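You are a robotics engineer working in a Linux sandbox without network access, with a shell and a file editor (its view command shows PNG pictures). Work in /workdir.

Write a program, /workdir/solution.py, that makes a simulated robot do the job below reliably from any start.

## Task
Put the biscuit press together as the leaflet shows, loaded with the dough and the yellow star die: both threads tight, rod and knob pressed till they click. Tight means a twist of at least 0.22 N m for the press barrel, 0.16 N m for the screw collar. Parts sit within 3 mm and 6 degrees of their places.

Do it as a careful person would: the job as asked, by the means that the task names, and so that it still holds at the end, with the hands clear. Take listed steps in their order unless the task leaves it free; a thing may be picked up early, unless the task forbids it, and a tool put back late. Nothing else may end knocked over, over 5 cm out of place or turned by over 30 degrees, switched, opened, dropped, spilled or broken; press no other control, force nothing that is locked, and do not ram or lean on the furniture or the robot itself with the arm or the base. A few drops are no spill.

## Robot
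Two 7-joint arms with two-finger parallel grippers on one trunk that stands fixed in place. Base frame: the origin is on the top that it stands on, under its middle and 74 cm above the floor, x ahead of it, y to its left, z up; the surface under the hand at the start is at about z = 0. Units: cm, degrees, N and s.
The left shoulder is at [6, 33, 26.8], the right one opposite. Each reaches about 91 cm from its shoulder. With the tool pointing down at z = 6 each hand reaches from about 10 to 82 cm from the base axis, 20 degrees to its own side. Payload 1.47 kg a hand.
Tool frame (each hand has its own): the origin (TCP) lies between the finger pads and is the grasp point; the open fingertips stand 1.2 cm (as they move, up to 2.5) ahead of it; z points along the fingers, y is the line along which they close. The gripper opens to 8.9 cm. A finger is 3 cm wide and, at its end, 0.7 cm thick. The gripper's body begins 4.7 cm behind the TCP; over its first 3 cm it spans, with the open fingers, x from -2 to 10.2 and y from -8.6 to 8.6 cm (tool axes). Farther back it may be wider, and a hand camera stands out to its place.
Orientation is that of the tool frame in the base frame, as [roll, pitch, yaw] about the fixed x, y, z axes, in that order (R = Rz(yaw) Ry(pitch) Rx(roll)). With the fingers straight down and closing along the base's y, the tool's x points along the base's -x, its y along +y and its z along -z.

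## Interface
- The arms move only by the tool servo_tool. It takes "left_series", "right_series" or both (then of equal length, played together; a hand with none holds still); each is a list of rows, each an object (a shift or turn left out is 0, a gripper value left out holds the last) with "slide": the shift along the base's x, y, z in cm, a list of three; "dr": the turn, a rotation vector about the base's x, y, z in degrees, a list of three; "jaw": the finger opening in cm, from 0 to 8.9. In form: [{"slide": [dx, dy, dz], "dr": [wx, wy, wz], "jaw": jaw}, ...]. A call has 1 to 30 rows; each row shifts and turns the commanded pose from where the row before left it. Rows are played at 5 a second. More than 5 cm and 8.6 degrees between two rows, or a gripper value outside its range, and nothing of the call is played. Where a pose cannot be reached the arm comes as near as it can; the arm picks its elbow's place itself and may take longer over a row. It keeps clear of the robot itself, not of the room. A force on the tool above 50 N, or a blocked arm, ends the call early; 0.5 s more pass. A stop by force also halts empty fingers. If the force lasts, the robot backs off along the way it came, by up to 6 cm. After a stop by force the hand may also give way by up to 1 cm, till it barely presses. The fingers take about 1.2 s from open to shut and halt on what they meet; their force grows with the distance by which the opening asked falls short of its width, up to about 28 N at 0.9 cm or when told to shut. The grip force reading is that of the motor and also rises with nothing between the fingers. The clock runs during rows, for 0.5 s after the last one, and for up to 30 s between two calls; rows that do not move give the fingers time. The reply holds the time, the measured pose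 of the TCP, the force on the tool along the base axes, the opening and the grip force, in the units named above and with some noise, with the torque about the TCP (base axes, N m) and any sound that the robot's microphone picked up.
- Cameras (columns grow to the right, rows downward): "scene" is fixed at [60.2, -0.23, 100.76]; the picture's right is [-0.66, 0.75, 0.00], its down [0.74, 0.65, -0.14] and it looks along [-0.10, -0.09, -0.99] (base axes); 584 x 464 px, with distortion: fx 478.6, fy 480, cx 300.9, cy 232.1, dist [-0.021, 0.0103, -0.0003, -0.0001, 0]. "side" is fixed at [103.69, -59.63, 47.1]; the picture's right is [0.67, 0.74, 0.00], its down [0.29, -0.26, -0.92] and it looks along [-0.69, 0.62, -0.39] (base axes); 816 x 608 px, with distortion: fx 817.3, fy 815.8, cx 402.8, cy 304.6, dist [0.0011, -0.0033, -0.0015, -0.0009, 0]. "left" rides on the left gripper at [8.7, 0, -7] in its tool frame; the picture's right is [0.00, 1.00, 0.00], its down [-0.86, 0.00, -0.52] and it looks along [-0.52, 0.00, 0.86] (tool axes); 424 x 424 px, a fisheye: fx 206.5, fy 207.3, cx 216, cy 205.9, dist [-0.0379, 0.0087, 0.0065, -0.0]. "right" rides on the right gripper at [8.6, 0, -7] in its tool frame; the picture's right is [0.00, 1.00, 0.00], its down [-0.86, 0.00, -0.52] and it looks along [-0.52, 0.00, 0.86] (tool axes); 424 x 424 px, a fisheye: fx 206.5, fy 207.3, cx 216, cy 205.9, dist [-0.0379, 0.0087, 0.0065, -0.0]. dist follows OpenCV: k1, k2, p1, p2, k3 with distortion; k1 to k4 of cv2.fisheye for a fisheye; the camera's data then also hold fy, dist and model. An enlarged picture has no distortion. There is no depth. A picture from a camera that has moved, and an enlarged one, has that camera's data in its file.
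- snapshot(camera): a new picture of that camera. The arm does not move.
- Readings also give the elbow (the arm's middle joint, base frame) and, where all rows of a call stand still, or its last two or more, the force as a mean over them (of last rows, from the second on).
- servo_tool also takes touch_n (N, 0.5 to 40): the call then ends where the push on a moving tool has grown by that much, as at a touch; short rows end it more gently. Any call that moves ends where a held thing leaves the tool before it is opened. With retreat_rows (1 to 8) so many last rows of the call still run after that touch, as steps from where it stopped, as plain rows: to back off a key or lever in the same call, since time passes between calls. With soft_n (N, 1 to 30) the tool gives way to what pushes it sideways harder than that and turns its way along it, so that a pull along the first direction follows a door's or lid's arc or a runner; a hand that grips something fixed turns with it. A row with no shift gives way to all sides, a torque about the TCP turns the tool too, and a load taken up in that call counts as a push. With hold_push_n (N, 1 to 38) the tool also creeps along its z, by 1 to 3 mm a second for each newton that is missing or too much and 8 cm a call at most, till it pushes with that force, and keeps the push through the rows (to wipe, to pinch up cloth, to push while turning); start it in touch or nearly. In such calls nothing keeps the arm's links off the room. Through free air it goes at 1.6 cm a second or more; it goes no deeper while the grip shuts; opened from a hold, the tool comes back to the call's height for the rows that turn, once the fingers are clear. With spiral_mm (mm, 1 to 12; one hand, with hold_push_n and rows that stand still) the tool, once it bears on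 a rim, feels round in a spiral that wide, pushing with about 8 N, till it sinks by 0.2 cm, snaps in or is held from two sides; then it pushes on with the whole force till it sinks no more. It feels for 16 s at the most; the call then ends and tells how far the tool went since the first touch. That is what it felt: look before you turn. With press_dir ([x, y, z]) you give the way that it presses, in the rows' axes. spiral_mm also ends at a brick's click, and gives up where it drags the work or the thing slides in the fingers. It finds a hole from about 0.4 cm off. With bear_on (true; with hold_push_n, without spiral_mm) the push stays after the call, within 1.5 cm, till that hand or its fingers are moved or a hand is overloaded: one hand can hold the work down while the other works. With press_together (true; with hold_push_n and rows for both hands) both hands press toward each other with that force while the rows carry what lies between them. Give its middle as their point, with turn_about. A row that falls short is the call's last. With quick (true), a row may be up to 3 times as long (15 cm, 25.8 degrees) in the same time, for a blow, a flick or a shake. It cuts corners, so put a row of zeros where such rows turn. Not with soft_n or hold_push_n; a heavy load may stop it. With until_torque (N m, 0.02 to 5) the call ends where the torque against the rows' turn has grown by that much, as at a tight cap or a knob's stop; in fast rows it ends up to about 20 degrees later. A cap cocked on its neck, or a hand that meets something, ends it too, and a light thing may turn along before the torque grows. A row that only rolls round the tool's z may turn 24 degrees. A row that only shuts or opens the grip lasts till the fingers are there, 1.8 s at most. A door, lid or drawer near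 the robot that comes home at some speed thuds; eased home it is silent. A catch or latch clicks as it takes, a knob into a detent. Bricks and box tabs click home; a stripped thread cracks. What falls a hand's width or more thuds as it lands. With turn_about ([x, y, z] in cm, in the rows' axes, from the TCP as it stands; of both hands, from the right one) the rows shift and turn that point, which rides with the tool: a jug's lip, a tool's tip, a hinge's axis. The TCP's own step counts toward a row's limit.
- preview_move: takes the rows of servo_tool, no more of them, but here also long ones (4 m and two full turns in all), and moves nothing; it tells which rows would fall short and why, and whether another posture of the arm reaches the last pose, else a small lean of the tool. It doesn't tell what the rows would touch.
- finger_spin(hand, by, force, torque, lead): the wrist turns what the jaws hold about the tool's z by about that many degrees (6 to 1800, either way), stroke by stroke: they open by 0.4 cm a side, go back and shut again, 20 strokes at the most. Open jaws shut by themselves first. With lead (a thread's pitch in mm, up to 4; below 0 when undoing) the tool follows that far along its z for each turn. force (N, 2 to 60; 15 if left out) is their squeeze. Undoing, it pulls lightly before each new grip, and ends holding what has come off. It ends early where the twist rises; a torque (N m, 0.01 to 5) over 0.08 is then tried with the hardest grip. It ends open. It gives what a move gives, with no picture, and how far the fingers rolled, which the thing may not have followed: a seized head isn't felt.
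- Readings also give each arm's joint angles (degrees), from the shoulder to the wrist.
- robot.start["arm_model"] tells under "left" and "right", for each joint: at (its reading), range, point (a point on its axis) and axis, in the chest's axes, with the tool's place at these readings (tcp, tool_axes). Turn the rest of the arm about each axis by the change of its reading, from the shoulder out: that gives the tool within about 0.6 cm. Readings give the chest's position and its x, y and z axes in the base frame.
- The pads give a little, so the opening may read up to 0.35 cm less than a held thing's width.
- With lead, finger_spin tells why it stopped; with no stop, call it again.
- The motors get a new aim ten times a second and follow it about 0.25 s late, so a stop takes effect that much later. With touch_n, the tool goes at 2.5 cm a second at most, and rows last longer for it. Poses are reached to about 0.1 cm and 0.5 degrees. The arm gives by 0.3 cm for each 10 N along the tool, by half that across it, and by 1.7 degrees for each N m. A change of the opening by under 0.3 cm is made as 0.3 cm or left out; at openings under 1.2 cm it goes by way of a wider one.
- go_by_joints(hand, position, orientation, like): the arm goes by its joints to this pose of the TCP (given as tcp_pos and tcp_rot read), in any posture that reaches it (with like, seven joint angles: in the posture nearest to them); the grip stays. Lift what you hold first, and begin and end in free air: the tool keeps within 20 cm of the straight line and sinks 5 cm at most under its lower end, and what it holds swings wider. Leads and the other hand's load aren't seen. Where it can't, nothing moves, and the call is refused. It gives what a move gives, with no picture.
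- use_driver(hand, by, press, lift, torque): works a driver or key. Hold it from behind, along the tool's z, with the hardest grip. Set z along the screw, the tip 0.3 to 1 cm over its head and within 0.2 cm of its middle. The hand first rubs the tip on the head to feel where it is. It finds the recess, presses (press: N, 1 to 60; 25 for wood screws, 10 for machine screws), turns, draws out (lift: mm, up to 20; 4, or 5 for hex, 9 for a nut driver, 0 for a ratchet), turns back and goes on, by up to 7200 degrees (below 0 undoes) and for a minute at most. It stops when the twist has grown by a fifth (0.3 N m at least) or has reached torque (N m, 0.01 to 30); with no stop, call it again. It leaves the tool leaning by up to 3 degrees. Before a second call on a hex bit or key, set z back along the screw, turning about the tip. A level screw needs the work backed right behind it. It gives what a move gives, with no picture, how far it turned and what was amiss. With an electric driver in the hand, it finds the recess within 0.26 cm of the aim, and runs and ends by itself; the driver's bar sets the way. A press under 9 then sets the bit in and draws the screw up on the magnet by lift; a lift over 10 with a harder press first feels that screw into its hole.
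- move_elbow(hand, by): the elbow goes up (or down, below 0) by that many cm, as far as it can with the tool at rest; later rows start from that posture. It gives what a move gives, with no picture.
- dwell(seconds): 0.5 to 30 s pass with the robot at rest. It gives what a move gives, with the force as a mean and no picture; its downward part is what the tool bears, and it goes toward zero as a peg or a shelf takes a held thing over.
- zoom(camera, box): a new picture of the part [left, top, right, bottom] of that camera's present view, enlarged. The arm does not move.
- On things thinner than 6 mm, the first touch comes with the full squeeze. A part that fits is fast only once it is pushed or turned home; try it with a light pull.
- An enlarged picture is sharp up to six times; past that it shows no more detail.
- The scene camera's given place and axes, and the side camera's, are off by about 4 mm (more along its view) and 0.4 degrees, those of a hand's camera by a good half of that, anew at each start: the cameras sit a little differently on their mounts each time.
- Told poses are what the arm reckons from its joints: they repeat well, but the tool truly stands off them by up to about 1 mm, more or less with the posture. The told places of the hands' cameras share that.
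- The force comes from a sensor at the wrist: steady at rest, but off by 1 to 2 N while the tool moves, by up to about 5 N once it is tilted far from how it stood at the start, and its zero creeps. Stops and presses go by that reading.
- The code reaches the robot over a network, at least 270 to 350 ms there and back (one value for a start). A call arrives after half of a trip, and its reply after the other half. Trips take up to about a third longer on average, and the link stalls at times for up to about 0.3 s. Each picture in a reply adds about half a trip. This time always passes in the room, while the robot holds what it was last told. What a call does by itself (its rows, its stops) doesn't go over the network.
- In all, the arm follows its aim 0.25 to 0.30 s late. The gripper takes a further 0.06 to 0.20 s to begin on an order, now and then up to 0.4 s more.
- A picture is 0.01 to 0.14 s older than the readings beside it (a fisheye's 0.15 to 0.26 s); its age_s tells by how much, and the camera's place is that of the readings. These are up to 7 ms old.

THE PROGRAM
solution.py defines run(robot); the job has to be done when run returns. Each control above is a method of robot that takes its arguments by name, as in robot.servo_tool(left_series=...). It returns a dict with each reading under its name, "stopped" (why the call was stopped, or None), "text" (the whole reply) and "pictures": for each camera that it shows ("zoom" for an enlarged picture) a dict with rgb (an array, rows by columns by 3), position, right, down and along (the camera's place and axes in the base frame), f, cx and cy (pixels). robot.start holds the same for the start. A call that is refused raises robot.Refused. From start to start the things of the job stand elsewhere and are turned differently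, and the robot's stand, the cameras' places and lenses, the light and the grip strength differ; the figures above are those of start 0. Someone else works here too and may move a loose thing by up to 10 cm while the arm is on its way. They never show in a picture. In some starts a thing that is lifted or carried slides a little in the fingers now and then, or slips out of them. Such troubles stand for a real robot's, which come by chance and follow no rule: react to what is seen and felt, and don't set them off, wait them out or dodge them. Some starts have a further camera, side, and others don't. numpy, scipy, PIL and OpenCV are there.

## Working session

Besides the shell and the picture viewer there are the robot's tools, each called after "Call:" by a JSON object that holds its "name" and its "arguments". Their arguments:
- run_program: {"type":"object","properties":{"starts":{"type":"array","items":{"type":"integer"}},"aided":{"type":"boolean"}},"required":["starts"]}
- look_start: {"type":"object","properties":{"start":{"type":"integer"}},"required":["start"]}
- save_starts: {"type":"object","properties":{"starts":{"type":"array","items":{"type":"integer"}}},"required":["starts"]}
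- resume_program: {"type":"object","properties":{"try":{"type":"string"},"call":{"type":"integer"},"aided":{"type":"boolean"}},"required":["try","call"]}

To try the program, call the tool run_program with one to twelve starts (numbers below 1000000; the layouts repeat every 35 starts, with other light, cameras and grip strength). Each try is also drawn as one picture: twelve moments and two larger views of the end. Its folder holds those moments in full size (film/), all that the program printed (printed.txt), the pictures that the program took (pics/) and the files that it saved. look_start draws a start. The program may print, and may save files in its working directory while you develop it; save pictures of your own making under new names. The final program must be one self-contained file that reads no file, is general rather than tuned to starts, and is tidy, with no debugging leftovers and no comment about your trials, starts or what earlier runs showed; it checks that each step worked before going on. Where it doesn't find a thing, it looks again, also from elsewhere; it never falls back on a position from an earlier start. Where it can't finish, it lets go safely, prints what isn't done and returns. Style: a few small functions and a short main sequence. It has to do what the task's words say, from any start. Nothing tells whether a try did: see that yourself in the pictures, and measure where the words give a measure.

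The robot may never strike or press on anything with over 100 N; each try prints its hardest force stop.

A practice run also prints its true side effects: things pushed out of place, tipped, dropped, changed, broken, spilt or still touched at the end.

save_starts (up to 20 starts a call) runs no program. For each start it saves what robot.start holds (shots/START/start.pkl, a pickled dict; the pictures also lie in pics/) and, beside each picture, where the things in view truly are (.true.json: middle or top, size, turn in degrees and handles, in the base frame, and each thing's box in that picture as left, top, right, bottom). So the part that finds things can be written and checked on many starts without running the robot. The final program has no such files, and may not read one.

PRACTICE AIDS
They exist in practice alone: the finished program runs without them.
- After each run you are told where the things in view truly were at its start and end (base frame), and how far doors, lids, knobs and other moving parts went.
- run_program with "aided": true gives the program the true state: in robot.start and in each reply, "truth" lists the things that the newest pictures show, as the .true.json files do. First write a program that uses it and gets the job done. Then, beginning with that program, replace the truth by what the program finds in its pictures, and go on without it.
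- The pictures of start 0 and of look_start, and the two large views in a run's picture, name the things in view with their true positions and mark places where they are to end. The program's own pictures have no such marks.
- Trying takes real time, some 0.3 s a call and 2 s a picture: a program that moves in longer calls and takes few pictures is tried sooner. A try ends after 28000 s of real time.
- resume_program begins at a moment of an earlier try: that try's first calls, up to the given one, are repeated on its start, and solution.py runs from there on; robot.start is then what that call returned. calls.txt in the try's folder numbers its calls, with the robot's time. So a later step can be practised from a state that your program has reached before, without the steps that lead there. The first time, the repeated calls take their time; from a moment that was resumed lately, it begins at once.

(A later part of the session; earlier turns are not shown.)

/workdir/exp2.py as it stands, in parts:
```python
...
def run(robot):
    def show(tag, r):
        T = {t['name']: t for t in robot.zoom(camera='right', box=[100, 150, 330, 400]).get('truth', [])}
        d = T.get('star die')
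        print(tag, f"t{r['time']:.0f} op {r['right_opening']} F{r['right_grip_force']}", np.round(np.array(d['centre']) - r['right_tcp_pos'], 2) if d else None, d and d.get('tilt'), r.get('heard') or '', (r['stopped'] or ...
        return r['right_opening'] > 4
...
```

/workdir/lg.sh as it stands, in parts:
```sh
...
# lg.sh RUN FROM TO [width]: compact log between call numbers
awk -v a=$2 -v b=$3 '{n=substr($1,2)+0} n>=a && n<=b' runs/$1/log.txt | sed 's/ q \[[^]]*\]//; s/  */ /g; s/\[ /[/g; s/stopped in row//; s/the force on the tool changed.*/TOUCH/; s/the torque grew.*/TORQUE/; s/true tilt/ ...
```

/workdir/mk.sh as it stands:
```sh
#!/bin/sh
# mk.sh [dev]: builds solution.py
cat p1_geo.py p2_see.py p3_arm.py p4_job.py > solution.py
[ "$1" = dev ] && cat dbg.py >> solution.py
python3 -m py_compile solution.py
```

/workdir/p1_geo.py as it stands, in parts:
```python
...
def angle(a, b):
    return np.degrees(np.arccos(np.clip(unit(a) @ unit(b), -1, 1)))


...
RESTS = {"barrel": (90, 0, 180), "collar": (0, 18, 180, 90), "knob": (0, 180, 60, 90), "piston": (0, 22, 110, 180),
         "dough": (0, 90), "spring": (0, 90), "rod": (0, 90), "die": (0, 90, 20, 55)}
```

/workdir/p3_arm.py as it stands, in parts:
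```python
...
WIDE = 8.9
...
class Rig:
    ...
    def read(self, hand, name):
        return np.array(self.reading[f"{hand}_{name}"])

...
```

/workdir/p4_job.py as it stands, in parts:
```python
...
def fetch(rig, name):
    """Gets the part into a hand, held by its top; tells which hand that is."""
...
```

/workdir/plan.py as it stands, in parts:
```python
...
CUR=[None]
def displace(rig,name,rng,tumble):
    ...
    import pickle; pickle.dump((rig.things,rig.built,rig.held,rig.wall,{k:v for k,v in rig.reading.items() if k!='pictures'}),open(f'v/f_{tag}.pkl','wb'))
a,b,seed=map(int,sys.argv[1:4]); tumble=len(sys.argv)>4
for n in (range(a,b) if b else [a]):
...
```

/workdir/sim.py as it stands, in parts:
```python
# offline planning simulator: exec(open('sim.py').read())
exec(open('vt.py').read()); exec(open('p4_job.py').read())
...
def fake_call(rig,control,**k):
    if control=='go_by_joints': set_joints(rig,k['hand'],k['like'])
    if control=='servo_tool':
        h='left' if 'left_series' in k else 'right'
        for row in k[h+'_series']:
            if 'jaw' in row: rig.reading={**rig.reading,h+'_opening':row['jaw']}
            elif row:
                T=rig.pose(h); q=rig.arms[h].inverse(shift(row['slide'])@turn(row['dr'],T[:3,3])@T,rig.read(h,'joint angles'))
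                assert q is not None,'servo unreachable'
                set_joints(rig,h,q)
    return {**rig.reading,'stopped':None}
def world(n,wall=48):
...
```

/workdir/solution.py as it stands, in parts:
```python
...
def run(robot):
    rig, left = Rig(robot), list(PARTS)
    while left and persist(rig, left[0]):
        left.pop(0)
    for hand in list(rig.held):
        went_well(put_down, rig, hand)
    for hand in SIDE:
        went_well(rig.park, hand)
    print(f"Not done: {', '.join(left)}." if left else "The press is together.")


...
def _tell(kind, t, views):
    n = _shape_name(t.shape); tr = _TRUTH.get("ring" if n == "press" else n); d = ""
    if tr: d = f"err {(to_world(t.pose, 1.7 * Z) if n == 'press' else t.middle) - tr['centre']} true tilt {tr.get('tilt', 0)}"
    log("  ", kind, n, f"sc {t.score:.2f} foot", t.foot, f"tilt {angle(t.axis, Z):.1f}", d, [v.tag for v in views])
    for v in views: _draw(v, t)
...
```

```bash
cd /workdir && cat > /tmp/c.py <<'E'
src=open('plan.py').read().split('a,b,seed=')[0]
src=src.replace("exec(open('sim.py').read())","exec(open('sim.py').read().replace(\"exec(open('p4_job.py').read())\",\"exec(open('p3_arm.py').read()); exec(open('p4_job.py').read())\"))")
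exec(src)
for n in range(8):
  for tilt in (90,55):
    rig=world(n); CUR[0]=rig; rng=np.random.default_rng(n*7+tilt)
    rig.look=lambda *a,**k: V
    rig.set_jaw=lambda h,j: rig.__setattr__('reading',{**rig.reading,h+'_opening':min(j,WIDE) if j else rig.shut,h+'_grip_force':20})
    RESTS['die']=(tilt,); displace(rig,'die',rng,True); t=rig.things['die']
    try:
        h=fetch(rig,'die'); l=rig.held[h][1]; r=f"ok {h} {l.foot} {angle(l.axis,-Z):.0f}"
    except (Setback,AssertionError) as e: r='FAIL '+str(e)+' '+'>'.join(f.name for f in traceback.extract_tb(e.__traceback__))
    print(n,tilt,np.round(t.middle),r,flush=True)
E
time python3 - < /tmp/c.py
```

```text
0 90 [55.  1.  2.] ok left [-0.02 -0.    2.05] 0
0 55 [ 63. -20.   2.] ok left [-0.02  0.    2.04] 0
1 90 [ 67. -22.   2.] ok left [0.02 0.   2.04] 0
1 55 [48. 26.  3.] ok right [-0.02  0.    2.04] 0
2 90 [ 55. -20.   3.] ok left [-0.02 -0.    2.05] 0
2 55 [57. -2.  2.] ok left [-0.02 -0.    2.04] 0
3 90 [34.  0.  2.] ok right [ 0.02 -0.    2.04] 0
3 55 [67. 13.  2.] ok right [-0.02 -0.    2.04] 0
4 90 [ 65. -16.   2.] ok left [-0.02 -0.    2.05] 0
4 55 [63. -7.  2.] ok left [-0.02  0.    2.04] 0
5 90 [ 59. -15.   2.] ok left [0.02 0.   2.04] 0
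5 55 [55.  1.  2.] ok right [0.02 0.   2.04] 0
6 90 [63. 24.  2.] ok right [ 0.02 -0.    2.04] 0
6 55 [ 67. -22.   2.] ok left [ 0.02 -0.    2.04] 0
7 90 [ 51. -25.   3.] ok left [ 0.02 -0.    2.04] 0
7 55 [ 55. -20.   3.] ok left [0.02 0.   2.04] 0
real	0m28.234s
user	0m28.017s
sys	0m0.171s
```

```bash
cd /workdir && sh mk.sh dev && sed -i 's/rig, left = Rig(robot), list(PARTS)/rig, left = Rig(robot), ["die"]/' solution.py
```

```text
(no output)
```

Call:
{"name": "run_program", "arguments": {"starts": [109,144,13,14,118,119,1,141,77,78], "aided": true}}

```text
start 109: the program ran to its end; ended at 76 s after 53 calls; force stops 0; side effects: none; picture: runs/040_start109/film.png
truly, at the start (base frame, cm): press foot ring middle [45.1, -1.7, 1.7], turned 108.0 degrees; star die middle [49.7, -25.7, 2.4], turned 81.0 degrees; chilled dough log middle [38.3, -9.3, 2.0], turned 169.0 degrees; piston middle [58.7, 18.4, 2.8], turned -4.0 degrees; long spring middle [58.3, 9.8, 1.0], turned 3.0 degrees; press barrel middle [47.5, -18.1, 3.5], turned 159.0 degrees; plunger rod middle [38.6, 27.9, 6.3], turned 90.0 degrees; screw collar middle [47.2, 15.3, 2.3], turned -93.0 degrees; palm knob middle [46.7, 30.2, 2.6], turned 136.0 degrees; flower die middle [54.6, -20.5, 2.4], turned 81.0 degrees; die board middle [45.2, -25.0, 1.0], turned 81.0 degrees; plunger board middle [46.6, 22.9, 1.7], turned 90.0 degrees; biscuit press leaflet middle [18.8, -4.4, 13.3], turned 94.0 degrees; heart die middle [52.7, -32.3, 2.4], turned 81.0 degrees
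truly, at the end (base frame, cm): press foot ring middle [45.2, -1.7, 1.7], turned 108.0 degrees; star die middle [45.2, -1.7, 1.8], turned -158.0 degrees; chilled dough log middle [38.3, -9.3, 2.0], turned 169.0 degrees; piston middle [58.7, 18.4, 2.8], turned -4.0 degrees; long spring middle [58.3, 9.8, 1.0], turned 3.0 degrees; press barrel middle [47.3, -17.6, 3.5], turned 111.0 degrees; plunger rod middle [38.6, 27.9, 6.3], turned 90.0 degrees; screw collar middle [47.2, 15.3, 2.3], turned -93.0 degrees; palm knob middle [46.7, 30.2, 2.6], turned 136.0 degrees; heart die middle [52.7, -32.3, 2.4], turned 81.0 degrees; die board middle [45.2, -25.0, 1.0], turned 81.0 degrees; plunger board middle [46.6, 22.9, 1.7], turned 90.0 degrees; flower die middle [54.6, -20.5, 2.4], turned 81.0 degrees; biscuit press leaflet middle [18.8, -4.4, 13.3], turned 94.0 degrees
The press is together.

start 144: the program ran to its end; ended at 79 s after 53 calls; force stops 0; side effects: none; picture: runs/040_start144/film.png
truly, at the start (base frame, cm): press foot ring middle [45.1, -1.7, 1.7], turned 108.0 degrees; star die middle [49.7, -25.7, 2.4], turned 81.0 degrees; chilled dough log middle [38.3, -9.3, 2.0], turned 169.0 degrees; piston middle [58.7, 18.4, 2.8], turned -4.0 degrees; long spring middle [58.3, 9.8, 1.0], turned 3.0 degrees; press barrel middle [47.5, -18.1, 3.5], turned 159.0 degrees; plunger rod middle [38.6, 27.9, 6.3], turned 90.0 degrees; screw collar middle [47.2, 15.3, 2.3], turned -93.0 degrees; palm knob middle [46.7, 30.2, 2.6], turned 136.0 degrees; biscuit press leaflet middle [18.8, -4.4, 13.3], turned 94.0 degrees; plunger board middle [46.6, 22.9, 1.7], turned 90.0 degrees; die board middle [45.2, -25.0, 1.0], turned 81.0 degrees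; flower die middle [54.6, -20.5, 2.4], turned 81.0 degrees; heart die middle [52.7, -32.3, 2.4], turned 81.0 degrees
truly, at the end (base frame, cm): press foot ring middle [45.2, -1.7, 1.7], turned 108.0 degrees; star die middle [45.1, -1.7, 1.8], turned -158.0 degrees; chilled dough log middle [38.3, -9.3, 2.0], turned 169.0 degrees; piston middle [58.7, 18.4, 2.8], turned -4.0 degrees; long spring middle [58.3, 9.8, 1.0], turned 3.0 degrees; press barrel middle [47.3, -17.6, 3.5], turned 111.0 degrees; plunger rod middle [38.6, 27.9, 6.3], turned 90.0 degrees; screw collar middle [47.2, 15.3, 2.3], turned -93.0 degrees; palm knob middle [46.7, 30.2, 2.6], turned 136.0 degrees; heart die middle [52.7, -32.3, 2.4], turned 81.0 degrees; die board middle [45.2, -25.0, 1.0], turned 81.0 degrees; plunger board middle [46.6, 22.9, 1.7], turned 90.0 degrees; flower die middle [54.6, -20.5, 2.4], turned 81.0 degrees; biscuit press leaflet middle [18.8, -4.4, 13.3], turned 94.0 degrees
The press is together.

start 13: the program ran to its end; ended at 727 s after 329 calls; force stops 0; side effects: none; picture: runs/040_start13/film.png
truly, at the start (base frame, cm): press foot ring middle [48.1, 1.1, 1.7], turned 76.0 degrees; star die middle [49.5, -21.5, 2.4], turned 96.0 degrees; chilled dough log middle [39.2, -21.9, 4.1], turned 146.0 degrees; piston middle [56.6, 17.6, 2.8], turned 36.0 degrees; long spring middle [32.8, 28.9, 2.8], turned 128.0 degrees; press barrel middle [41.7, -31.4, 3.5], turned 62.0 degrees; plunger rod middle [38.5, 25.8, 6.3], turned 93.0 degrees; screw collar middle [47.1, 14.5, 2.3], turned -132.0 degrees; palm knob middle [60.0, 27.0, 1.6], turned 51.0 degrees; flower die middle [52.9, -15.2, 2.4], turned 96.0 degrees; heart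 die middle [54.0, -27.1, 2.4], turned 96.0 degrees; die board middle [45.0, -22.0, 1.0], turned 96.0 degrees; plunger board middle [46.7, 21.2, 1.7], turned 93.0 degrees; biscuit press leaflet middle [20.1, -1.0, 13.3], turned 89.0 degrees
truly, at the end (base frame, cm): press foot ring middle [47.4, 0.3, 1.7], turned 78.0 degrees; star die middle [47.2, 0.2, 2.6], turned 3.0 degrees; chilled dough log middle [39.2, -21.9, 4.1], turned 146.0 degrees; piston middle [56.6, 17.6, 2.8], turned 36.0 degrees; long spring middle [32.8, 28.9, 2.8], turned 128.0 degrees; press barrel middle [41.9, -31.0, 3.5], turned 61.0 degrees; plunger rod middle [38.5, 25.8, 6.3], turned 93.0 degrees; screw collar middle [47.1, 14.5, 2.3], turned -132.0 degrees; palm knob middle [60.0, 27.0, 1.6], turned 51.0 degrees; die board middle [45.0, -22.0, 1.0], turned 96.0 degrees; heart die middle [54.0, -27.1, 2.4], turned 96.0 degrees; plunger board middle [46.7, 21.2, 1.7], turned 93.0 degrees; flower die middle [52.9, -15.2, 2.4], turned 96.0 degrees
Setback: the die slipped from the fingers.
Setback: the die is not seen in its place.
Setback: the die is not seen in its place.
Setback: the die is not seen in its place.
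Setback: the die is not seen in its place.
Setback: the die is not seen in its place.
Setback: the die is not seen in its place.
Setback: the die is not seen in its place.
Setback: the die is not seen in its place.
Not done: die.

start 14: the program ran to its end; ended at 860 s after 413 calls; force stops 0; side effects: none; picture: runs/040_start14/film.png
truly, at the start (base frame, cm): press foot ring middle [43.2, -1.1, 1.7], turned 68.0 degrees; star die middle [53.6, -22.9, 2.4], turned 94.0 degrees; chilled dough log middle [49.6, -14.2, 4.1], turned -79.0 degrees; piston middle [51.9, 16.3, 2.8], turned 69.0 degrees; long spring middle [37.2, 33.1, 1.0], turned 0.0 degrees; press barrel middle [38.0, -19.4, 3.5], turned -11.0 degrees; plunger rod middle [37.5, 24.8, 6.3], turned 87.0 degrees; screw collar middle [42.7, 16.4, 2.3], turned 97.0 degrees; palm knob middle [48.6, 27.4, 2.6], turned 149.0 degrees; plunger board middle [45.2, 19.4, 1.7], turned 87.0 degrees; biscuit press leaflet middle [19.6, -1.4, 13.3], turned 89.0 degrees; flower die middle [57.2, -16.7, 2.4], turned 94.0 degrees; die board middle [49.1, -23.2, 1.0], turned 94.0 degrees; heart die middle [58.0, -28.6, 2.4], turned 94.0 degrees
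truly, at the end (base frame, cm): press foot ring middle [45.8, -1.6, 1.7], turned 69.0 degrees; star die middle [46.1, -1.7, 2.6], turned -51.0 degrees; chilled dough log middle [49.6, -14.2, 4.1], turned -79.0 degrees; piston middle [51.9, 16.3, 2.8], turned 69.0 degrees; long spring middle [37.2, 33.1, 1.0], turned 0.0 degrees; press barrel middle [38.0, -19.6, 3.5], turned -32.0 degrees; plunger rod middle [37.5, 24.8, 6.3], turned 87.0 degrees; screw collar middle [42.7, 16.4, 2.3], turned 97.0 degrees; palm knob middle [48.6, 27.4, 2.6], turned 149.0 degrees; plunger board middle [45.2, 19.4, 1.7], turned 87.0 degrees; die board middle [49.1, -23.2, 1.0], turned 94.0 degrees; heart die middle [58.0, -28.6, 2.4], turned 94.0 degrees; flower die middle [57.2, -16.7, 2.4], turned 94.0 degrees
Setback: the die is not seen in its place.
Setback: the die is not seen in its place.
Setback: the die is not seen in its place.
Setback: the die is not seen in its place.
Setback: the die is not seen in its place.
Setback: the die is not seen in its place.
Setback: the die is not seen in its place.
Setback: the die is not seen in its place.
Setback: the die is not seen in its place.
Not done: die.

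start 118: the program ran to its end; ended at 127 s after 80 calls; force stops 0; side effects: none; picture: runs/040_start118/film.png
truly, at the start (base frame, cm): press foot ring middle [48.1, 1.1, 1.7], turned 76.0 degrees; star die middle [49.4, -21.6, 2.4], turned 96.0 degrees; chilled dough log middle [39.2, -21.9, 4.1], turned 146.0 degrees; piston middle [56.6, 17.6, 2.8], turned 36.0 degrees; long spring middle [32.8, 28.8, 2.8], turned 128.0 degrees; press barrel middle [41.7, -31.5, 3.5], turned 62.0 degrees; plunger rod middle [38.5, 25.8, 6.3], turned 93.0 degrees; screw collar middle [47.1, 14.5, 2.3], turned -132.0 degrees; palm knob middle [60.0, 27.0, 1.6], turned 51.0 degrees; flower die middle [52.8, -15.2, 2.4], turned 96.0 degrees; plunger board middle [46.7, 21.2, 1.7], turned 93.0 degrees; die board middle [45.0, -22.0, 1.0], turned 96.0 degrees; heart die middle [54.0, -27.1, 2.4], turned 96.0 degrees; biscuit press leaflet middle [20.1, -1.0, 13.3], turned 89.0 degrees
truly, at the end (base frame, cm): press foot ring middle [48.2, 1.5, 1.7], turned 76.0 degrees; star die middle [48.2, 1.5, 1.8], turned -133.0 degrees; chilled dough log middle [39.2, -21.9, 4.1], turned 146.0 degrees; piston middle [56.6, 17.6, 2.8], turned 36.0 degrees; long spring middle [32.8, 28.8, 2.8], turned 128.0 degrees; press barrel middle [41.9, -31.1, 3.5], turned 61.0 degrees; plunger rod middle [38.5, 25.8, 6.3], turned 93.0 degrees; screw collar middle [47.1, 14.5, 2.3], turned -132.0 degrees; palm knob middle [60.0, 27.0, 1.6], turned 51.0 degrees; die board middle [45.0, -22.0, 1.0], turned 96.0 degrees; heart die middle [54.0, -27.1, 2.4], turned 96.0 degrees; plunger board middle [46.7, 21.2, 1.7], turned 93.0 degrees; flower die middle [52.9, -15.2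, 2.4], turned 96.0 degrees
Setback: stopped in row 3 (right hand): the force on the tool changed by as much as was asked; the commanded pose now lies on the row's line, as far along as the tool got.
The press is together.

start 119: the program ran to its end; ended at 116 s after 77 calls; force stops 0; side effects: none; picture: runs/040_start119/film.png
truly, at the start (base frame, cm): press foot ring middle [43.2, -1.1, 1.7], turned 68.0 degrees; star die middle [53.6, -22.9, 2.4], turned 94.0 degrees; chilled dough log middle [49.6, -14.2, 4.1], turned -79.0 degrees; piston middle [51.9, 16.3, 2.8], turned 69.0 degrees; long spring middle [37.2, 33.1, 1.0], turned 0.0 degrees; press barrel middle [38.0, -19.4, 3.5], turned -11.0 degrees; plunger rod middle [37.5, 24.8, 6.3], turned 87.0 degrees; screw collar middle [42.7, 16.4, 2.3], turned 97.0 degrees; palm knob middle [48.6, 27.4, 2.6], turned 149.0 degrees; flower die middle [57.2, -16.7, 2.4], turned 94.0 degrees; plunger board middle [45.2, 19.4, 1.7], turned 87.0 degrees; die board middle [49.1, -23.2, 1.0], turned 94.0 degrees; biscuit press leaflet middle [19.6, -1.4, 13.3], turned 89.0 degrees; heart die middle [58.0, -28.6, 2.4], turned 94.0 degrees
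truly, at the end (base frame, cm): press foot ring middle [43.3, -1.1, 1.7], turned 68.0 degrees; star die middle [43.2, -1.1, 1.8], turned -134.0 degrees; chilled dough log middle [49.6, -14.2, 4.1], turned -79.0 degrees; piston middle [51.9, 16.3, 2.8], turned 69.0 degrees; long spring middle [37.2, 33.1, 1.0], turned 0.0 degrees; press barrel middle [38.6, -20.3, 3.5], turned -30.0 degrees; plunger rod middle [37.5, 24.8, 6.3], turned 87.0 degrees; screw collar middle [42.7, 16.4, 2.3], turned 97.0 degrees; palm knob middle [48.6, 27.4, 2.6], turned 149.0 degrees; die board middle [49.1, -23.2, 1.0], turned 94.0 degrees; plunger board middle [45.2, 19.4, 1.7], turned 87.0 degrees; heart die middle [58.0, -28.6, 2.4], turned 94.0 degrees; flower die middle [57.2, -16.7, 2.4], turned 94.0 degrees
Setback: stopped in row 2 (right hand): the force on the tool changed by as much as was asked; the commanded pose now lies on the row's line, as far along as the tool got.
The press is together.

start 1: the program ran to its end; ended at 85 s after 54 calls; force stops 0; side effects: none; picture: runs/040_start1/film.png
truly, at the start (base frame, cm): press foot ring middle [47.7, -0.2, 1.7], turned 116.0 degrees; star die middle [53.5, -21.6, 2.4], turned 97.0 degrees; chilled dough log middle [43.3, -15.7, 4.1], turned 35.0 degrees; piston middle [34.7, 10.4, 2.4], turned 125.0 degrees; long spring middle [34.5, 33.7, 1.0], turned -173.0 degrees; press barrel middle [48.5, -30.4, 3.5], turned 175.0 degrees; plunger rod middle [36.1, 26.4, 6.3], turned 94.0 degrees; screw collar middle [52.4, 15.4, 2.3], turned -100.0 degrees; palm knob middle [52.7, 33.3, 1.6], turned 96.0 degrees; flower die middle [56.7, -15.2, 2.4], turned 97.0 degrees; die board middle [49.0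, -22.2, 1.0], turned 97.0 degrees; plunger board middle [44.4, 22.0, 1.7], turned 94.0 degrees; heart die middle [58.2, -27.1, 2.4], turned 97.0 degrees; biscuit press leaflet middle [18.7, 5.4, 13.3], turned 89.0 degrees
truly, at the end (base frame, cm): press foot ring middle [47.7, -0.2, 1.7], turned 116.0 degrees; star die middle [47.8, -0.2, 1.8], turned -136.0 degrees; chilled dough log middle [43.3, -15.7, 4.1], turned 35.0 degrees; piston middle [34.7, 10.4, 2.4], turned 125.0 degrees; long spring middle [34.5, 33.7, 1.0], turned -173.0 degrees; press barrel middle [48.0, -30.4, 3.5], turned 176.0 degrees; plunger rod middle [36.1, 26.4, 6.3], turned 94.0 degrees; screw collar middle [52.4, 15.4, 2.3], turned -100.0 degrees; palm knob middle [52.7, 33.3, 1.6], turned 96.0 degrees; plunger board middle [44.4, 22.0, 1.7], turned 94.0 degrees; die board middle [49.0, -22.2, 1.0], turned 97.0 degrees; heart die middle [58.2, -27.1, 2.4], turned 97.0 degrees; flower die middle [56.7, -15.2, 2.4], turned 97.0 degrees; biscuit press leaflet middle [18.7, 5.4, 13.3], turned 89.0 degrees
The press is together.

start 141: the program ran to its end; ended at 79 s after 54 calls; force stops 0; side effects: none; picture: runs/040_start141/film.png
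truly, at the start (base frame, cm): press foot ring middle [47.7, -0.2, 1.7], turned 116.0 degrees; star die middle [53.5, -21.6, 2.4], turned 97.0 degrees; chilled dough log middle [43.3, -15.7, 4.1], turned 35.0 degrees; piston middle [34.7, 10.4, 2.4], turned 125.0 degrees; long spring middle [34.5, 33.7, 1.0], turned -173.0 degrees; press barrel middle [48.5, -30.4, 3.5], turned 175.0 degrees; plunger rod middle [36.1, 26.4, 6.3], turned 94.0 degrees; screw collar middle [52.4, 15.4, 2.3], turned -100.0 degrees; palm knob middle [52.7, 33.3, 1.6], turned 96.0 degrees; biscuit press leaflet middle [18.7, 5.4, 13.3], turned 89.0 degrees; plunger board middle [44.4, 22.0, 1.7], turned 94.0 degrees; flower die middle [56.7, -15.2, 2.4], turned 97.0 degrees; die board middle [49.0, -22.2, 1.0], turned 97.0 degrees; heart die middle [58.2, -27.1, 2.4], turned 97.0 degrees
truly, at the end (base frame, cm): press foot ring middle [47.7, -0.2, 1.7], turned 116.0 degrees; star die middle [47.6, -0.1, 1.8], turned -135.0 degrees; chilled dough log middle [43.3, -15.7, 4.1], turned 35.0 degrees; piston middle [34.7, 10.4, 2.4], turned 125.0 degrees; long spring middle [34.5, 33.7, 1.0], turned -173.0 degrees; press barrel middle [48.0, -30.4, 3.5], turned 176.0 degrees; plunger rod middle [36.1, 26.4, 6.3], turned 94.0 degrees; screw collar middle [52.4, 15.4, 2.3], turned -100.0 degrees; palm knob middle [52.7, 33.3, 1.6], turned 96.0 degrees; plunger board middle [44.4, 22.0, 1.7], turned 94.0 degrees; die board middle [49.0, -22.2, 1.0], turned 97.0 degrees; heart die middle [58.2, -27.1, 2.4], turned 97.0 degrees; flower die middle [56.7, -15.2, 2.4], turned 97.0 degrees; biscuit press leaflet middle [18.7, 5.4, 13.3], turned 89.0 degrees
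truly, parts that move: bakery box left front ear turns from 90 (shut) to 0 (open) degrees: -0 at the start, -0 to -0 on the way, -0 at the end; bakery box front wall turns from 90 (shut) to 0 (open) degrees: 0 at the start, 0 to 0 on the way, 0 at the end
The press is together.

start 77: the program ran to its end; ended at 78 s after 52 calls; force stops 0; side effects: none; picture: runs/040_start77/film.png
truly, at the start (base frame, cm): press foot ring middle [43.9, 2.0, 1.7], turned 77.0 degrees; star die middle [53.8, -21.1, 2.4], turned 79.0 degrees; chilled dough log middle [46.1, -28.8, 4.1], turned 92.0 degrees; piston middle [59.7, 12.9, 2.5], turned -120.0 degrees; long spring middle [39.7, 12.8, 3.8], turned -2.0 degrees; press barrel middle [39.5, -22.1, 3.5], turned -58.0 degrees; plunger rod middle [38.0, 26.0, 6.3], turned 90.0 degrees; screw collar middle [46.0, 20.8, 2.3], turned 110.0 degrees; palm knob middle [42.3, 32.3, 1.6], turned -22.0 degrees; plunger board middle [46.0, 21.0, 1.7], turned 90.0 degrees; flower die middle [58.8, -15.9, 2.4], turned 79.0 degrees; die board middle [49.3, -20.2, 1.0], turned 79.0 degrees; heart die middle [56.6, -27.7, 2.4], turned 79.0 degrees; biscuit press leaflet middle [18.4, -4.9, 13.3], turned 92.0 degrees
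truly, at the end (base frame, cm): press foot ring middle [43.9, 2.0, 1.7], turned 77.0 degrees; star die middle [43.9, 2.0, 1.8], turned 38.0 degrees; chilled dough log middle [46.1, -28.8, 4.1], turned 92.0 degrees; piston middle [59.7, 12.9, 2.5], turned -120.0 degrees; long spring middle [39.7, 12.8, 3.8], turned -2.0 degrees; press barrel middle [39.7, -22.5, 3.5], turned -65.0 degrees; plunger rod middle [38.0, 26.0, 6.3], turned 90.0 degrees; screw collar middle [46.0, 20.8, 2.3], turned 110.0 degrees; palm knob middle [42.3, 32.3, 1.6], turned -22.0 degrees; plunger board middle [46.0, 21.0, 1.7], turned 90.0 degrees; heart die middle [56.6, -27.7, 2.4], turned 79.0 degrees; die board middle [49.3, -20.2, 1.0], turned 79.0 degrees; biscuit press leaflet middle [18.4, -4.9, 13.3], turned 92.0 degrees; flower die middle [58.8, -15.9, 2.4], turned 79.0 degrees
The press is together.

start 78: the program ran to its end; ended at 76 s after 52 calls; force stops 0; side effects: none; picture: runs/040_start78/film.png
truly, at the start (base frame, cm): press foot ring middle [43.5, 2.7, 1.7], turned 56.0 degrees; star die middle [50.3, -19.0, 2.4], turned 87.0 degrees; chilled dough log middle [36.4, -9.8, 4.1], turned -87.0 degrees; piston middle [56.1, 17.1, 2.8], turned 0.0 degrees; long spring middle [36.1, 17.8, 3.8], turned -77.0 degrees; press barrel middle [42.5, -26.3, 3.5], turned 141.0 degrees; plunger rod middle [38.0, 31.0, 6.3], turned 90.0 degrees; screw collar middle [59.3, 26.7, 2.1], turned 180.0 degrees; palm knob middle [50.1, 39.7, 1.6], turned 9.0 degrees; plunger board middle [46.0, 26.0, 1.7], turned 90.0 degrees; flower die middle [54.6, -13.2, 2.4], turned 87.0 degrees; die board middle [45.8, -18.7, 1.0], turned 87.0 degrees; biscuit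 press leaflet middle [20.5, 2.7, 13.3], turned 90.0 degrees; heart die middle [54.0, -25.1, 2.4], turned 87.0 degrees
truly, at the end (base frame, cm): press foot ring middle [43.6, 2.7, 1.7], turned 55.0 degrees; star die middle [43.6, 2.7, 1.8], turned 52.0 degrees; chilled dough log middle [36.4, -9.8, 4.1], turned -87.0 degrees; piston middle [56.1, 17.1, 2.8], turned 0.0 degrees; long spring middle [36.1, 17.8, 3.8], turned -77.0 degrees; press barrel middle [42.0, -26.1, 3.5], turned 152.0 degrees; plunger rod middle [38.0, 31.0, 6.3], turned 90.0 degrees; screw collar middle [59.3, 26.7, 2.1], turned 180.0 degrees; palm knob middle [50.1, 39.7, 1.6], turned 9.0 degrees; plunger board middle [46.0, 26.0, 1.7], turned 90.0 degrees; heart die middle [54.0, -25.1, 2.4], turned 87.0 degrees; die board middle [45.8, -18.7, 1.0], turned 87.0 degrees; flower die middle [54.6, -13.2, 2.4], turned 87.0 degrees; biscuit press leaflet middle [20.5, 2.7, 13.3], turned 90.0 degrees
The press is together.
```

```bash
cd /workdir; for s in 13 14; do echo == $s; grep -v "jaw 8.9\|easiest\|rec spring\|> survey\|> do_step" runs/040_start$s/log.txt | sed 's/ q \[[^]]*\]//; s/  */ /g; s/true tilt/tt/; s/ Mz [-0-9.]*//; s/STOP.*/STOP/' | sed -n '/jaw 0.0/,$p' | awk '/SETBACK in check/{exit} {print}' | cut -c1-130 | head -62; done
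```

```text
== 13
[27] t40 R jaw 0.0 [ 49.26 -21.17 4.07] F [-0.4 0.6 0.5] op 4.92 27.5 
[29] t45 R 10 rows [ 49.25 -21.2 13.06] F [-0.5 0.3 0.1] op 4.92 27.1 
[29] > put_in ['right', 'die']
[29] > line_up ['right', 'die']
[31] t49 L joints [48.4 17.67 18.99] F [ 0.1 0.9 -0.2] op 8.88 0.0 
[32] t50 R joints [ 49.29 -21.2 15.83] F [-0.3 0.2 0.4] op 4.92 27.4 
[33] t52 R joints [ 50.17 -10.41 16.01] F [-0.3 0.3 -0.3] op 4.87 26.6 
[34] t54 R joints [48.16 1.11 15.79] F [-0.2 0.3 0.1] op 4.87 26.9 
[35] REFUSED go_by_joints the die slipped from the fingers {'position': array([48.2, 1.1, 7.5]), 'like': array([ 38.9, 24.9, 0. , 
[35] SETBACK in line_up the die slipped from the fingers
[35] > recover []
[38] t61 R jaw 2.0 [48.23 1.05 9.07] F [-0.4 0.2 0.4] op 1.99 0.1 
[39] t64 L joints [34.96 38.03 31.97] F [0. 0.1 0.5] op 8.88 0.0 
[40] t65 R joints [48.22 1.06 15.96] F [-0.1 0.3 -0.2] op 1.99 0.1 
[41] t68 R joints [ 35.08 -37.96 31.96] F [ 0.1 0.4 -0.2] op 1.99 0.0 
[43] rec press sc 0.92 foot [48.19 1.06 -0.03] tilt 0.0 err [ 0.19 -0.04 -0.03] tt 0 ['043_scene']
[43] > check ['die']
[45] t75 R joints [ 48.2 -15.5 19.05] F [-0.3 0.7 0.1] op 8.88 0.1 
[46] fit press sc 0.78 foot [47.75 1.21 0.15] tilt 0.2 err [-0.25 0.11 0.15] tt 0 ['046_right']
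[46] fit die sc 0.79 foot [47.77 1.17 2.76] tilt 0.5 err [-0.03 0.27 0.51] tt 148 ['046_right']
[46] seen_in_place -> sc 0.79 foot [ 0.02 -0.04 2.6 ] tilt 0.5 0.2s
[46] > poke ['left', 'die']
[47] t78 L jaw 0.0 [35. 37.99 31.95] F [-0.1 0. 0.6] op 0.0 22.6 
[48] t81 L joints [48.28 1.11 15.88] F [-0.4 -0.1 0.5] op 0.0 23.3 
[49] t83 L joints [48.18 1.05 9.52] F [-0.3 0.2 0.5] op 0.0 22.9 
[50] t89 L 30 rows [48.26 1.06 6.07] F [-0.2 0.2 0.9] op 0.0 22.6 STOP
[50] > press_down ['left', 'die']
[51] t92 L 4 rows [48.09 1.07 9.28] F [-0.2 -0.1 0.3] op 0.0 22.6 
[52] t94 R joints [ 35.01 -38. 31.98] F [-0.4 0.2 0.1] op 8.88 0.0 
[54] t98 L joints [48.11 1.07 15.42] F [0. 0. 0.8] op 8.88 0.1 
[55] t101 L joints [48.33 17.71 19.02] F [0. 0.4 0.2] op 8.88 0.0 
[56] fit press sc 0.75 foot [47.84 0.86 0.12] tilt 0.3 err [-0.17 -0.23 0.12] tt 0 ['056_left']
[56] fit die sc 0.47 foot [47.89 0.92 2.5 ] tilt 3.7 err [ 0.09 -0.01 0.25] tt 149 ['056_left']
[56] seen_in_place -> sc 0.47 foot [0.06 0.05 2.39] tilt 3.8 0.2s
[56] > poke ['right', 'die']
[57] t104 R jaw 0.0 [ 35.01 -38.01 31.99] F [-0.2 0. -0.3] op 0.0 17.4 
[58] t107 R joints [48.24 1. 15.92] F [-0.1 0.3 -0.1] op 0.0 17.9 
[59] t108 R joints [48.24 0.98 9.39] F [-0.5 0.2 0. ] op 0.0 18.0 
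[60] t114 R 30 rows [48.19 0.99 6.07] F [-0.3 0.2 1. ] op 0.0 17.5 STOP
[60] > press_down ['right', 'die']
[61] t117 R 4 rows [48.15 1.11 9.35] F [-0.3 0.3 0.1] op 0.0 17.9 
[62] t119 L joints [34.97 37.99 31.97] F [ 0. -0.2 0.4] op 8.88 0.0 
[64] t123 R joints [48.19 1.08 15.4 ] F [0. 0.5 0.3] op 8.88 0.1 
[65] t125 R joints [ 48.21 -15.64 19.1 ] F [0.1 0.5 0.5] op 8.88 0.0 
[66] fit press sc 0.78 foot [47.66 1.14 0.12] tilt 0.2 err [-0.23 0.14 0.12] tt 0 ['066_right']
[66] fit die sc 0.80 foot [47.69 1.1 2.73] tilt 0.4 err [-0.11 0.2 0.48] tt 149 ['066_right']
[66] seen_in_place -> sc 0.80 foot [ 0.01 -0.04 2.61] tilt 0.4 0.2s
[66] > poke ['left', 'die']
[67] t129 L jaw 0.0 [34.98 37.99 31.97] F [-0.2 -0.3 0.4] op 0.0 22.3 
[68] t132 L joints [48.18 1.16 15.92] F [-0.1 0.1 0.3] op 0.0 22.9 
[69] t133 L joints [48.14 1.16 9.44] F [-0.3 -0.1 -0.2] op 0.0 22.5 
[70] t139 L 30 rows [48.28 1.16 5.95] F [-0.5 0.3 0.8] op 0.0 23.6 STOP
[70] > press_down ['left', 'die']
[71] t141 L 4 rows [48.16 0.96 9.33] F [-0.5 -0.2 0.7] op 0.0 22.4 
== 14
[29] t43 R jaw 0.0 [ 53.57 -22.9 3.62] F [0.3 0.4 0.2] op 4.91 27.6 
[31] t47 R 10 rows [ 53.52 -22.91 12.6 ] F [0. 0.2 0.1] op 4.91 27.8 
[31] > put_in ['right', 'die']
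[31] > line_up ['right', 'die']
[33] t51 L joints [43.34 15.57 19.01] F [-1.7 2.1 0.5] op 8.88 0.0 
[34] t53 R joints [ 53.47 -22.9 16.14] F [ 0.3 0.3 -0.1] op 4.91 27.1 
[35] t55 R joints [43.27 -1. 16.07] F [-0.1 0. 0.1] op 4.83 25.8 
[36] t57 R joints [43.29 -0.96 7.81] F [-0.1 0.2 0.3] op 4.83 26.6 
[38] fit press sc 0.90 foot [43.07 -1.29 0.13] tilt 0.1 err [-0.12 -0.18 0.13] tt 0 ['037_right', '038_left']
[38] fit die sc 0.80 foot [43.44 -0.94 5.78] tilt 5.6 err [-0.08 -0.06 -0.07] tt 6 ['037_right', '038_left']
[38] fit die sc 0.86 foot [43.32 -1.03 5.99] tilt 6.0 err [-0.21 -0.15 0.14] tt 6 ['037_right', '038_left']
[39] t59 R 1 rows [43.21 -1.11 7.34] F [-0.2 0. 0.3] op 4.83 26.0 
[41] fit press sc 0.86 foot [43.08 -1.3 0.12] tilt 0.1 err [-0.12 -0.2 0.12] tt 0 ['040_right', '041_left']
[41] fit die sc 0.85 foot [43.06 -1.28 5.52] tilt 0.2 err [-0.14 -0.18 0.07] tt 0 ['040_right', '041_left']
[41] fit die sc 0.85 foot [43.06 -1.28 5.52] tilt 0.2 err [-0.14 -0.18 0.07] tt 0 ['040_right', '041_left']
[41] > lower ['right', 'die']
[42] t62 R 3 rows [43.22 -1.11 5.9 ] F [-0.1 0. 0.2] op 4.83 26.0 
[43] t63 R 8 rows [43.27 -1.06 5.87] F [-0.3 -0.1 1.3] op 4.83 26.1 STOP
[44] t64 R 1 rows [43.2 -1.13 6.29] F [-0.3 -0.2 0.2] op 4.83 26.2 
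[45] t65 R 1 rows [43.19 -1.07 6. ] F [-0.1 -0.3 0.4] op 4.83 26.1 
[46] t67 R 8 rows [43.23 -0.98 5.87] F [-0.5 -0.1 0.9] op 4.83 26.3 STOP
[47] t68 R 1 rows [43.18 -1.05 6.35] F [-0.3 0.1 -0.1] op 4.83 25.7 
[48] t69 R 1 rows [43.24 -1.22 5.94] F [0. 0.1 0.1] op 4.83 26.2 
[49] t71 R 8 rows [43.31 -1.17 5.87] F [-0.5 0.2 1.1] op 4.83 26.3 STOP
[50] t72 R 1 rows [43.24 -1.24 6.32] F [-0.1 0. -0.2] op 4.83 26.3 
[51] t73 R 1 rows [43.35 -1.03 5.96] F [-0.1 -0.1 0. ] op 4.83 25.5 
[52] t75 R 8 rows [43.34 -1.02 5.88] F [-0.4 -0.1 0.4] op 4.83 25.7 STOP
[53] t76 R 1 rows [43.3 -1.05 6.38] F [0.3 0. 0.1] op 4.83 25.5 
[54] t77 R 2 rows [43.15 -1.12 5.94] F [ 0. -0.3 -0.2] op 4.83 25.6 
[55] t79 R 8 rows [43.1 -1.11 5.89] F [-0.5 -0.4 0.9] op 4.83 25.9 STOP
[56] t80 R 1 rows [43.13 -1.16 6.39] F [-0.2 0. -0.1] op 4.83 25.3 
[57] t81 R 2 rows [43.35 -1.18 5.95] F [ 0. 0. -0.1] op 4.83 25.8 
[58] t83 R 8 rows [43.31 -1.17 5.88] F [-0.4 0.3 1.4] op 4.83 25.7 STOP
[59] t84 R 1 rows [43.32 -1.22 6.3 ] F [-0.2 0.1 -0.3] op 4.83 25.9 
[60] t85 R 1 rows [43.12 -0.9 5.95] F [-0.2 0.1 0. ] op 4.83 25.6 
[61] t87 R 8 rows [43.2 -0.94 5.87] F [0.3 0.7 1.4] op 4.83 26.3 STOP
[62] t88 R 1 rows [43.19 -0.98 6.3 ] F [ 0.1 -0.2 -0.2] op 4.83 26.1 
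[63] t89 R 1 rows [43.14 -1.23 5.95] F [ 0.1 -0.1 -0.1] op 4.83 26.6 
[64] t91 R 8 rows [43.24 -1.25 5.89] F [-0.3 -0.2 0.5] op 4.83 26.0 STOP
[65] t92 R 1 rows [43.12 -1.3 6.29] F [0. 0.3 0. ] op 4.83 26.0 
[66] t93 R 2 rows [43.45 -1.08 6.01] F [-0.3 -0.1 0. ] op 4.83 25.9 
[67] t95 R 9 rows [43.47 -1.03 5.9 ] F [-0.1 0. 0.5] op 4.83 25.3 STOP
[68] t96 R 1 rows [43.47 -1.06 6.42] F [ 0. -0.2 0.1] op 4.83 26.0 
[69] t97 R 2 rows [43.02 -1.01 5.91] F [ 0.3 -0.3 0.1] op 4.83 26.3 
[70] t99 R 8 rows [43.02 -0.91 5.69] F [-0.1 0.2 0.6] op 4.83 25.9 STOP
[71] fit press sc 0.93 foot [43.64 -1.33 0.09] tilt 0.2 err [-0.16 -0.22 0.09] tt 0 ['071_left']
[71] > press_down ['right', 'die']
[72] t101 R 1 rows [43.11 -1.06 5.83] F [-0.2 -0.3 0.1] op 4.83 26.4 
[73] t103 R jaw 7.2 [42.96 -1.03 5.76] F [-0.2 0.2 -0.2] op 7.24 0.1 
[74] t104 R 2 rows [42.99 -1.04 8.87] F [-0.4 0.1 0.2] op 7.24 0.1 
[74] > check ['die']
[75] t106 R joints [43. -1.09 15.43] F [0.1 0. 0.2] op 7.24 0.1 
[76] t108 R joints [ 34.99 -38. 32.01] F [-0.2 0.1 0.2] op 7.24 0.2 
[78] t111 L joints [43.13 15.27 18.98] F [-1.6 1.9 0. ] op 8.88 0.0 
[79] fit press sc 0.75 foot [43.73 -1.49 0.08] tilt 0.3 err [-0.07 -0.28 0.08] tt 0 ['079_left']
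[79] fit die sc 0.72 foot [43.71 -1.44 2.66] tilt 0.7 err [-0.38 -0.14 0.51] tt 147 ['079_left']
[79] seen_in_place -> sc 0.72 foot [-0.02 0.04 2.58] tilt 0.6 0.1s
[79] > poke ['right', 'die']
[80] t114 R jaw 0.0 [ 34.98 -38.02 32.01] F [-0.2 0.1 0.1] op 0.0 21.1 
[81] t117 R joints [43.1 -1.4 15.94] F [0.2 0.1 0. ] op 0.0 21.2 
[82] t119 R joints [43.1 -1.31 9.4 ] F [-0.2 0. -0.1] op 0.0 21.0 
[83] t125 R 30 rows [43.13 -1.24 5.75] F [0.1 0.3 0.5] op 0.0 21.3 STOP
```

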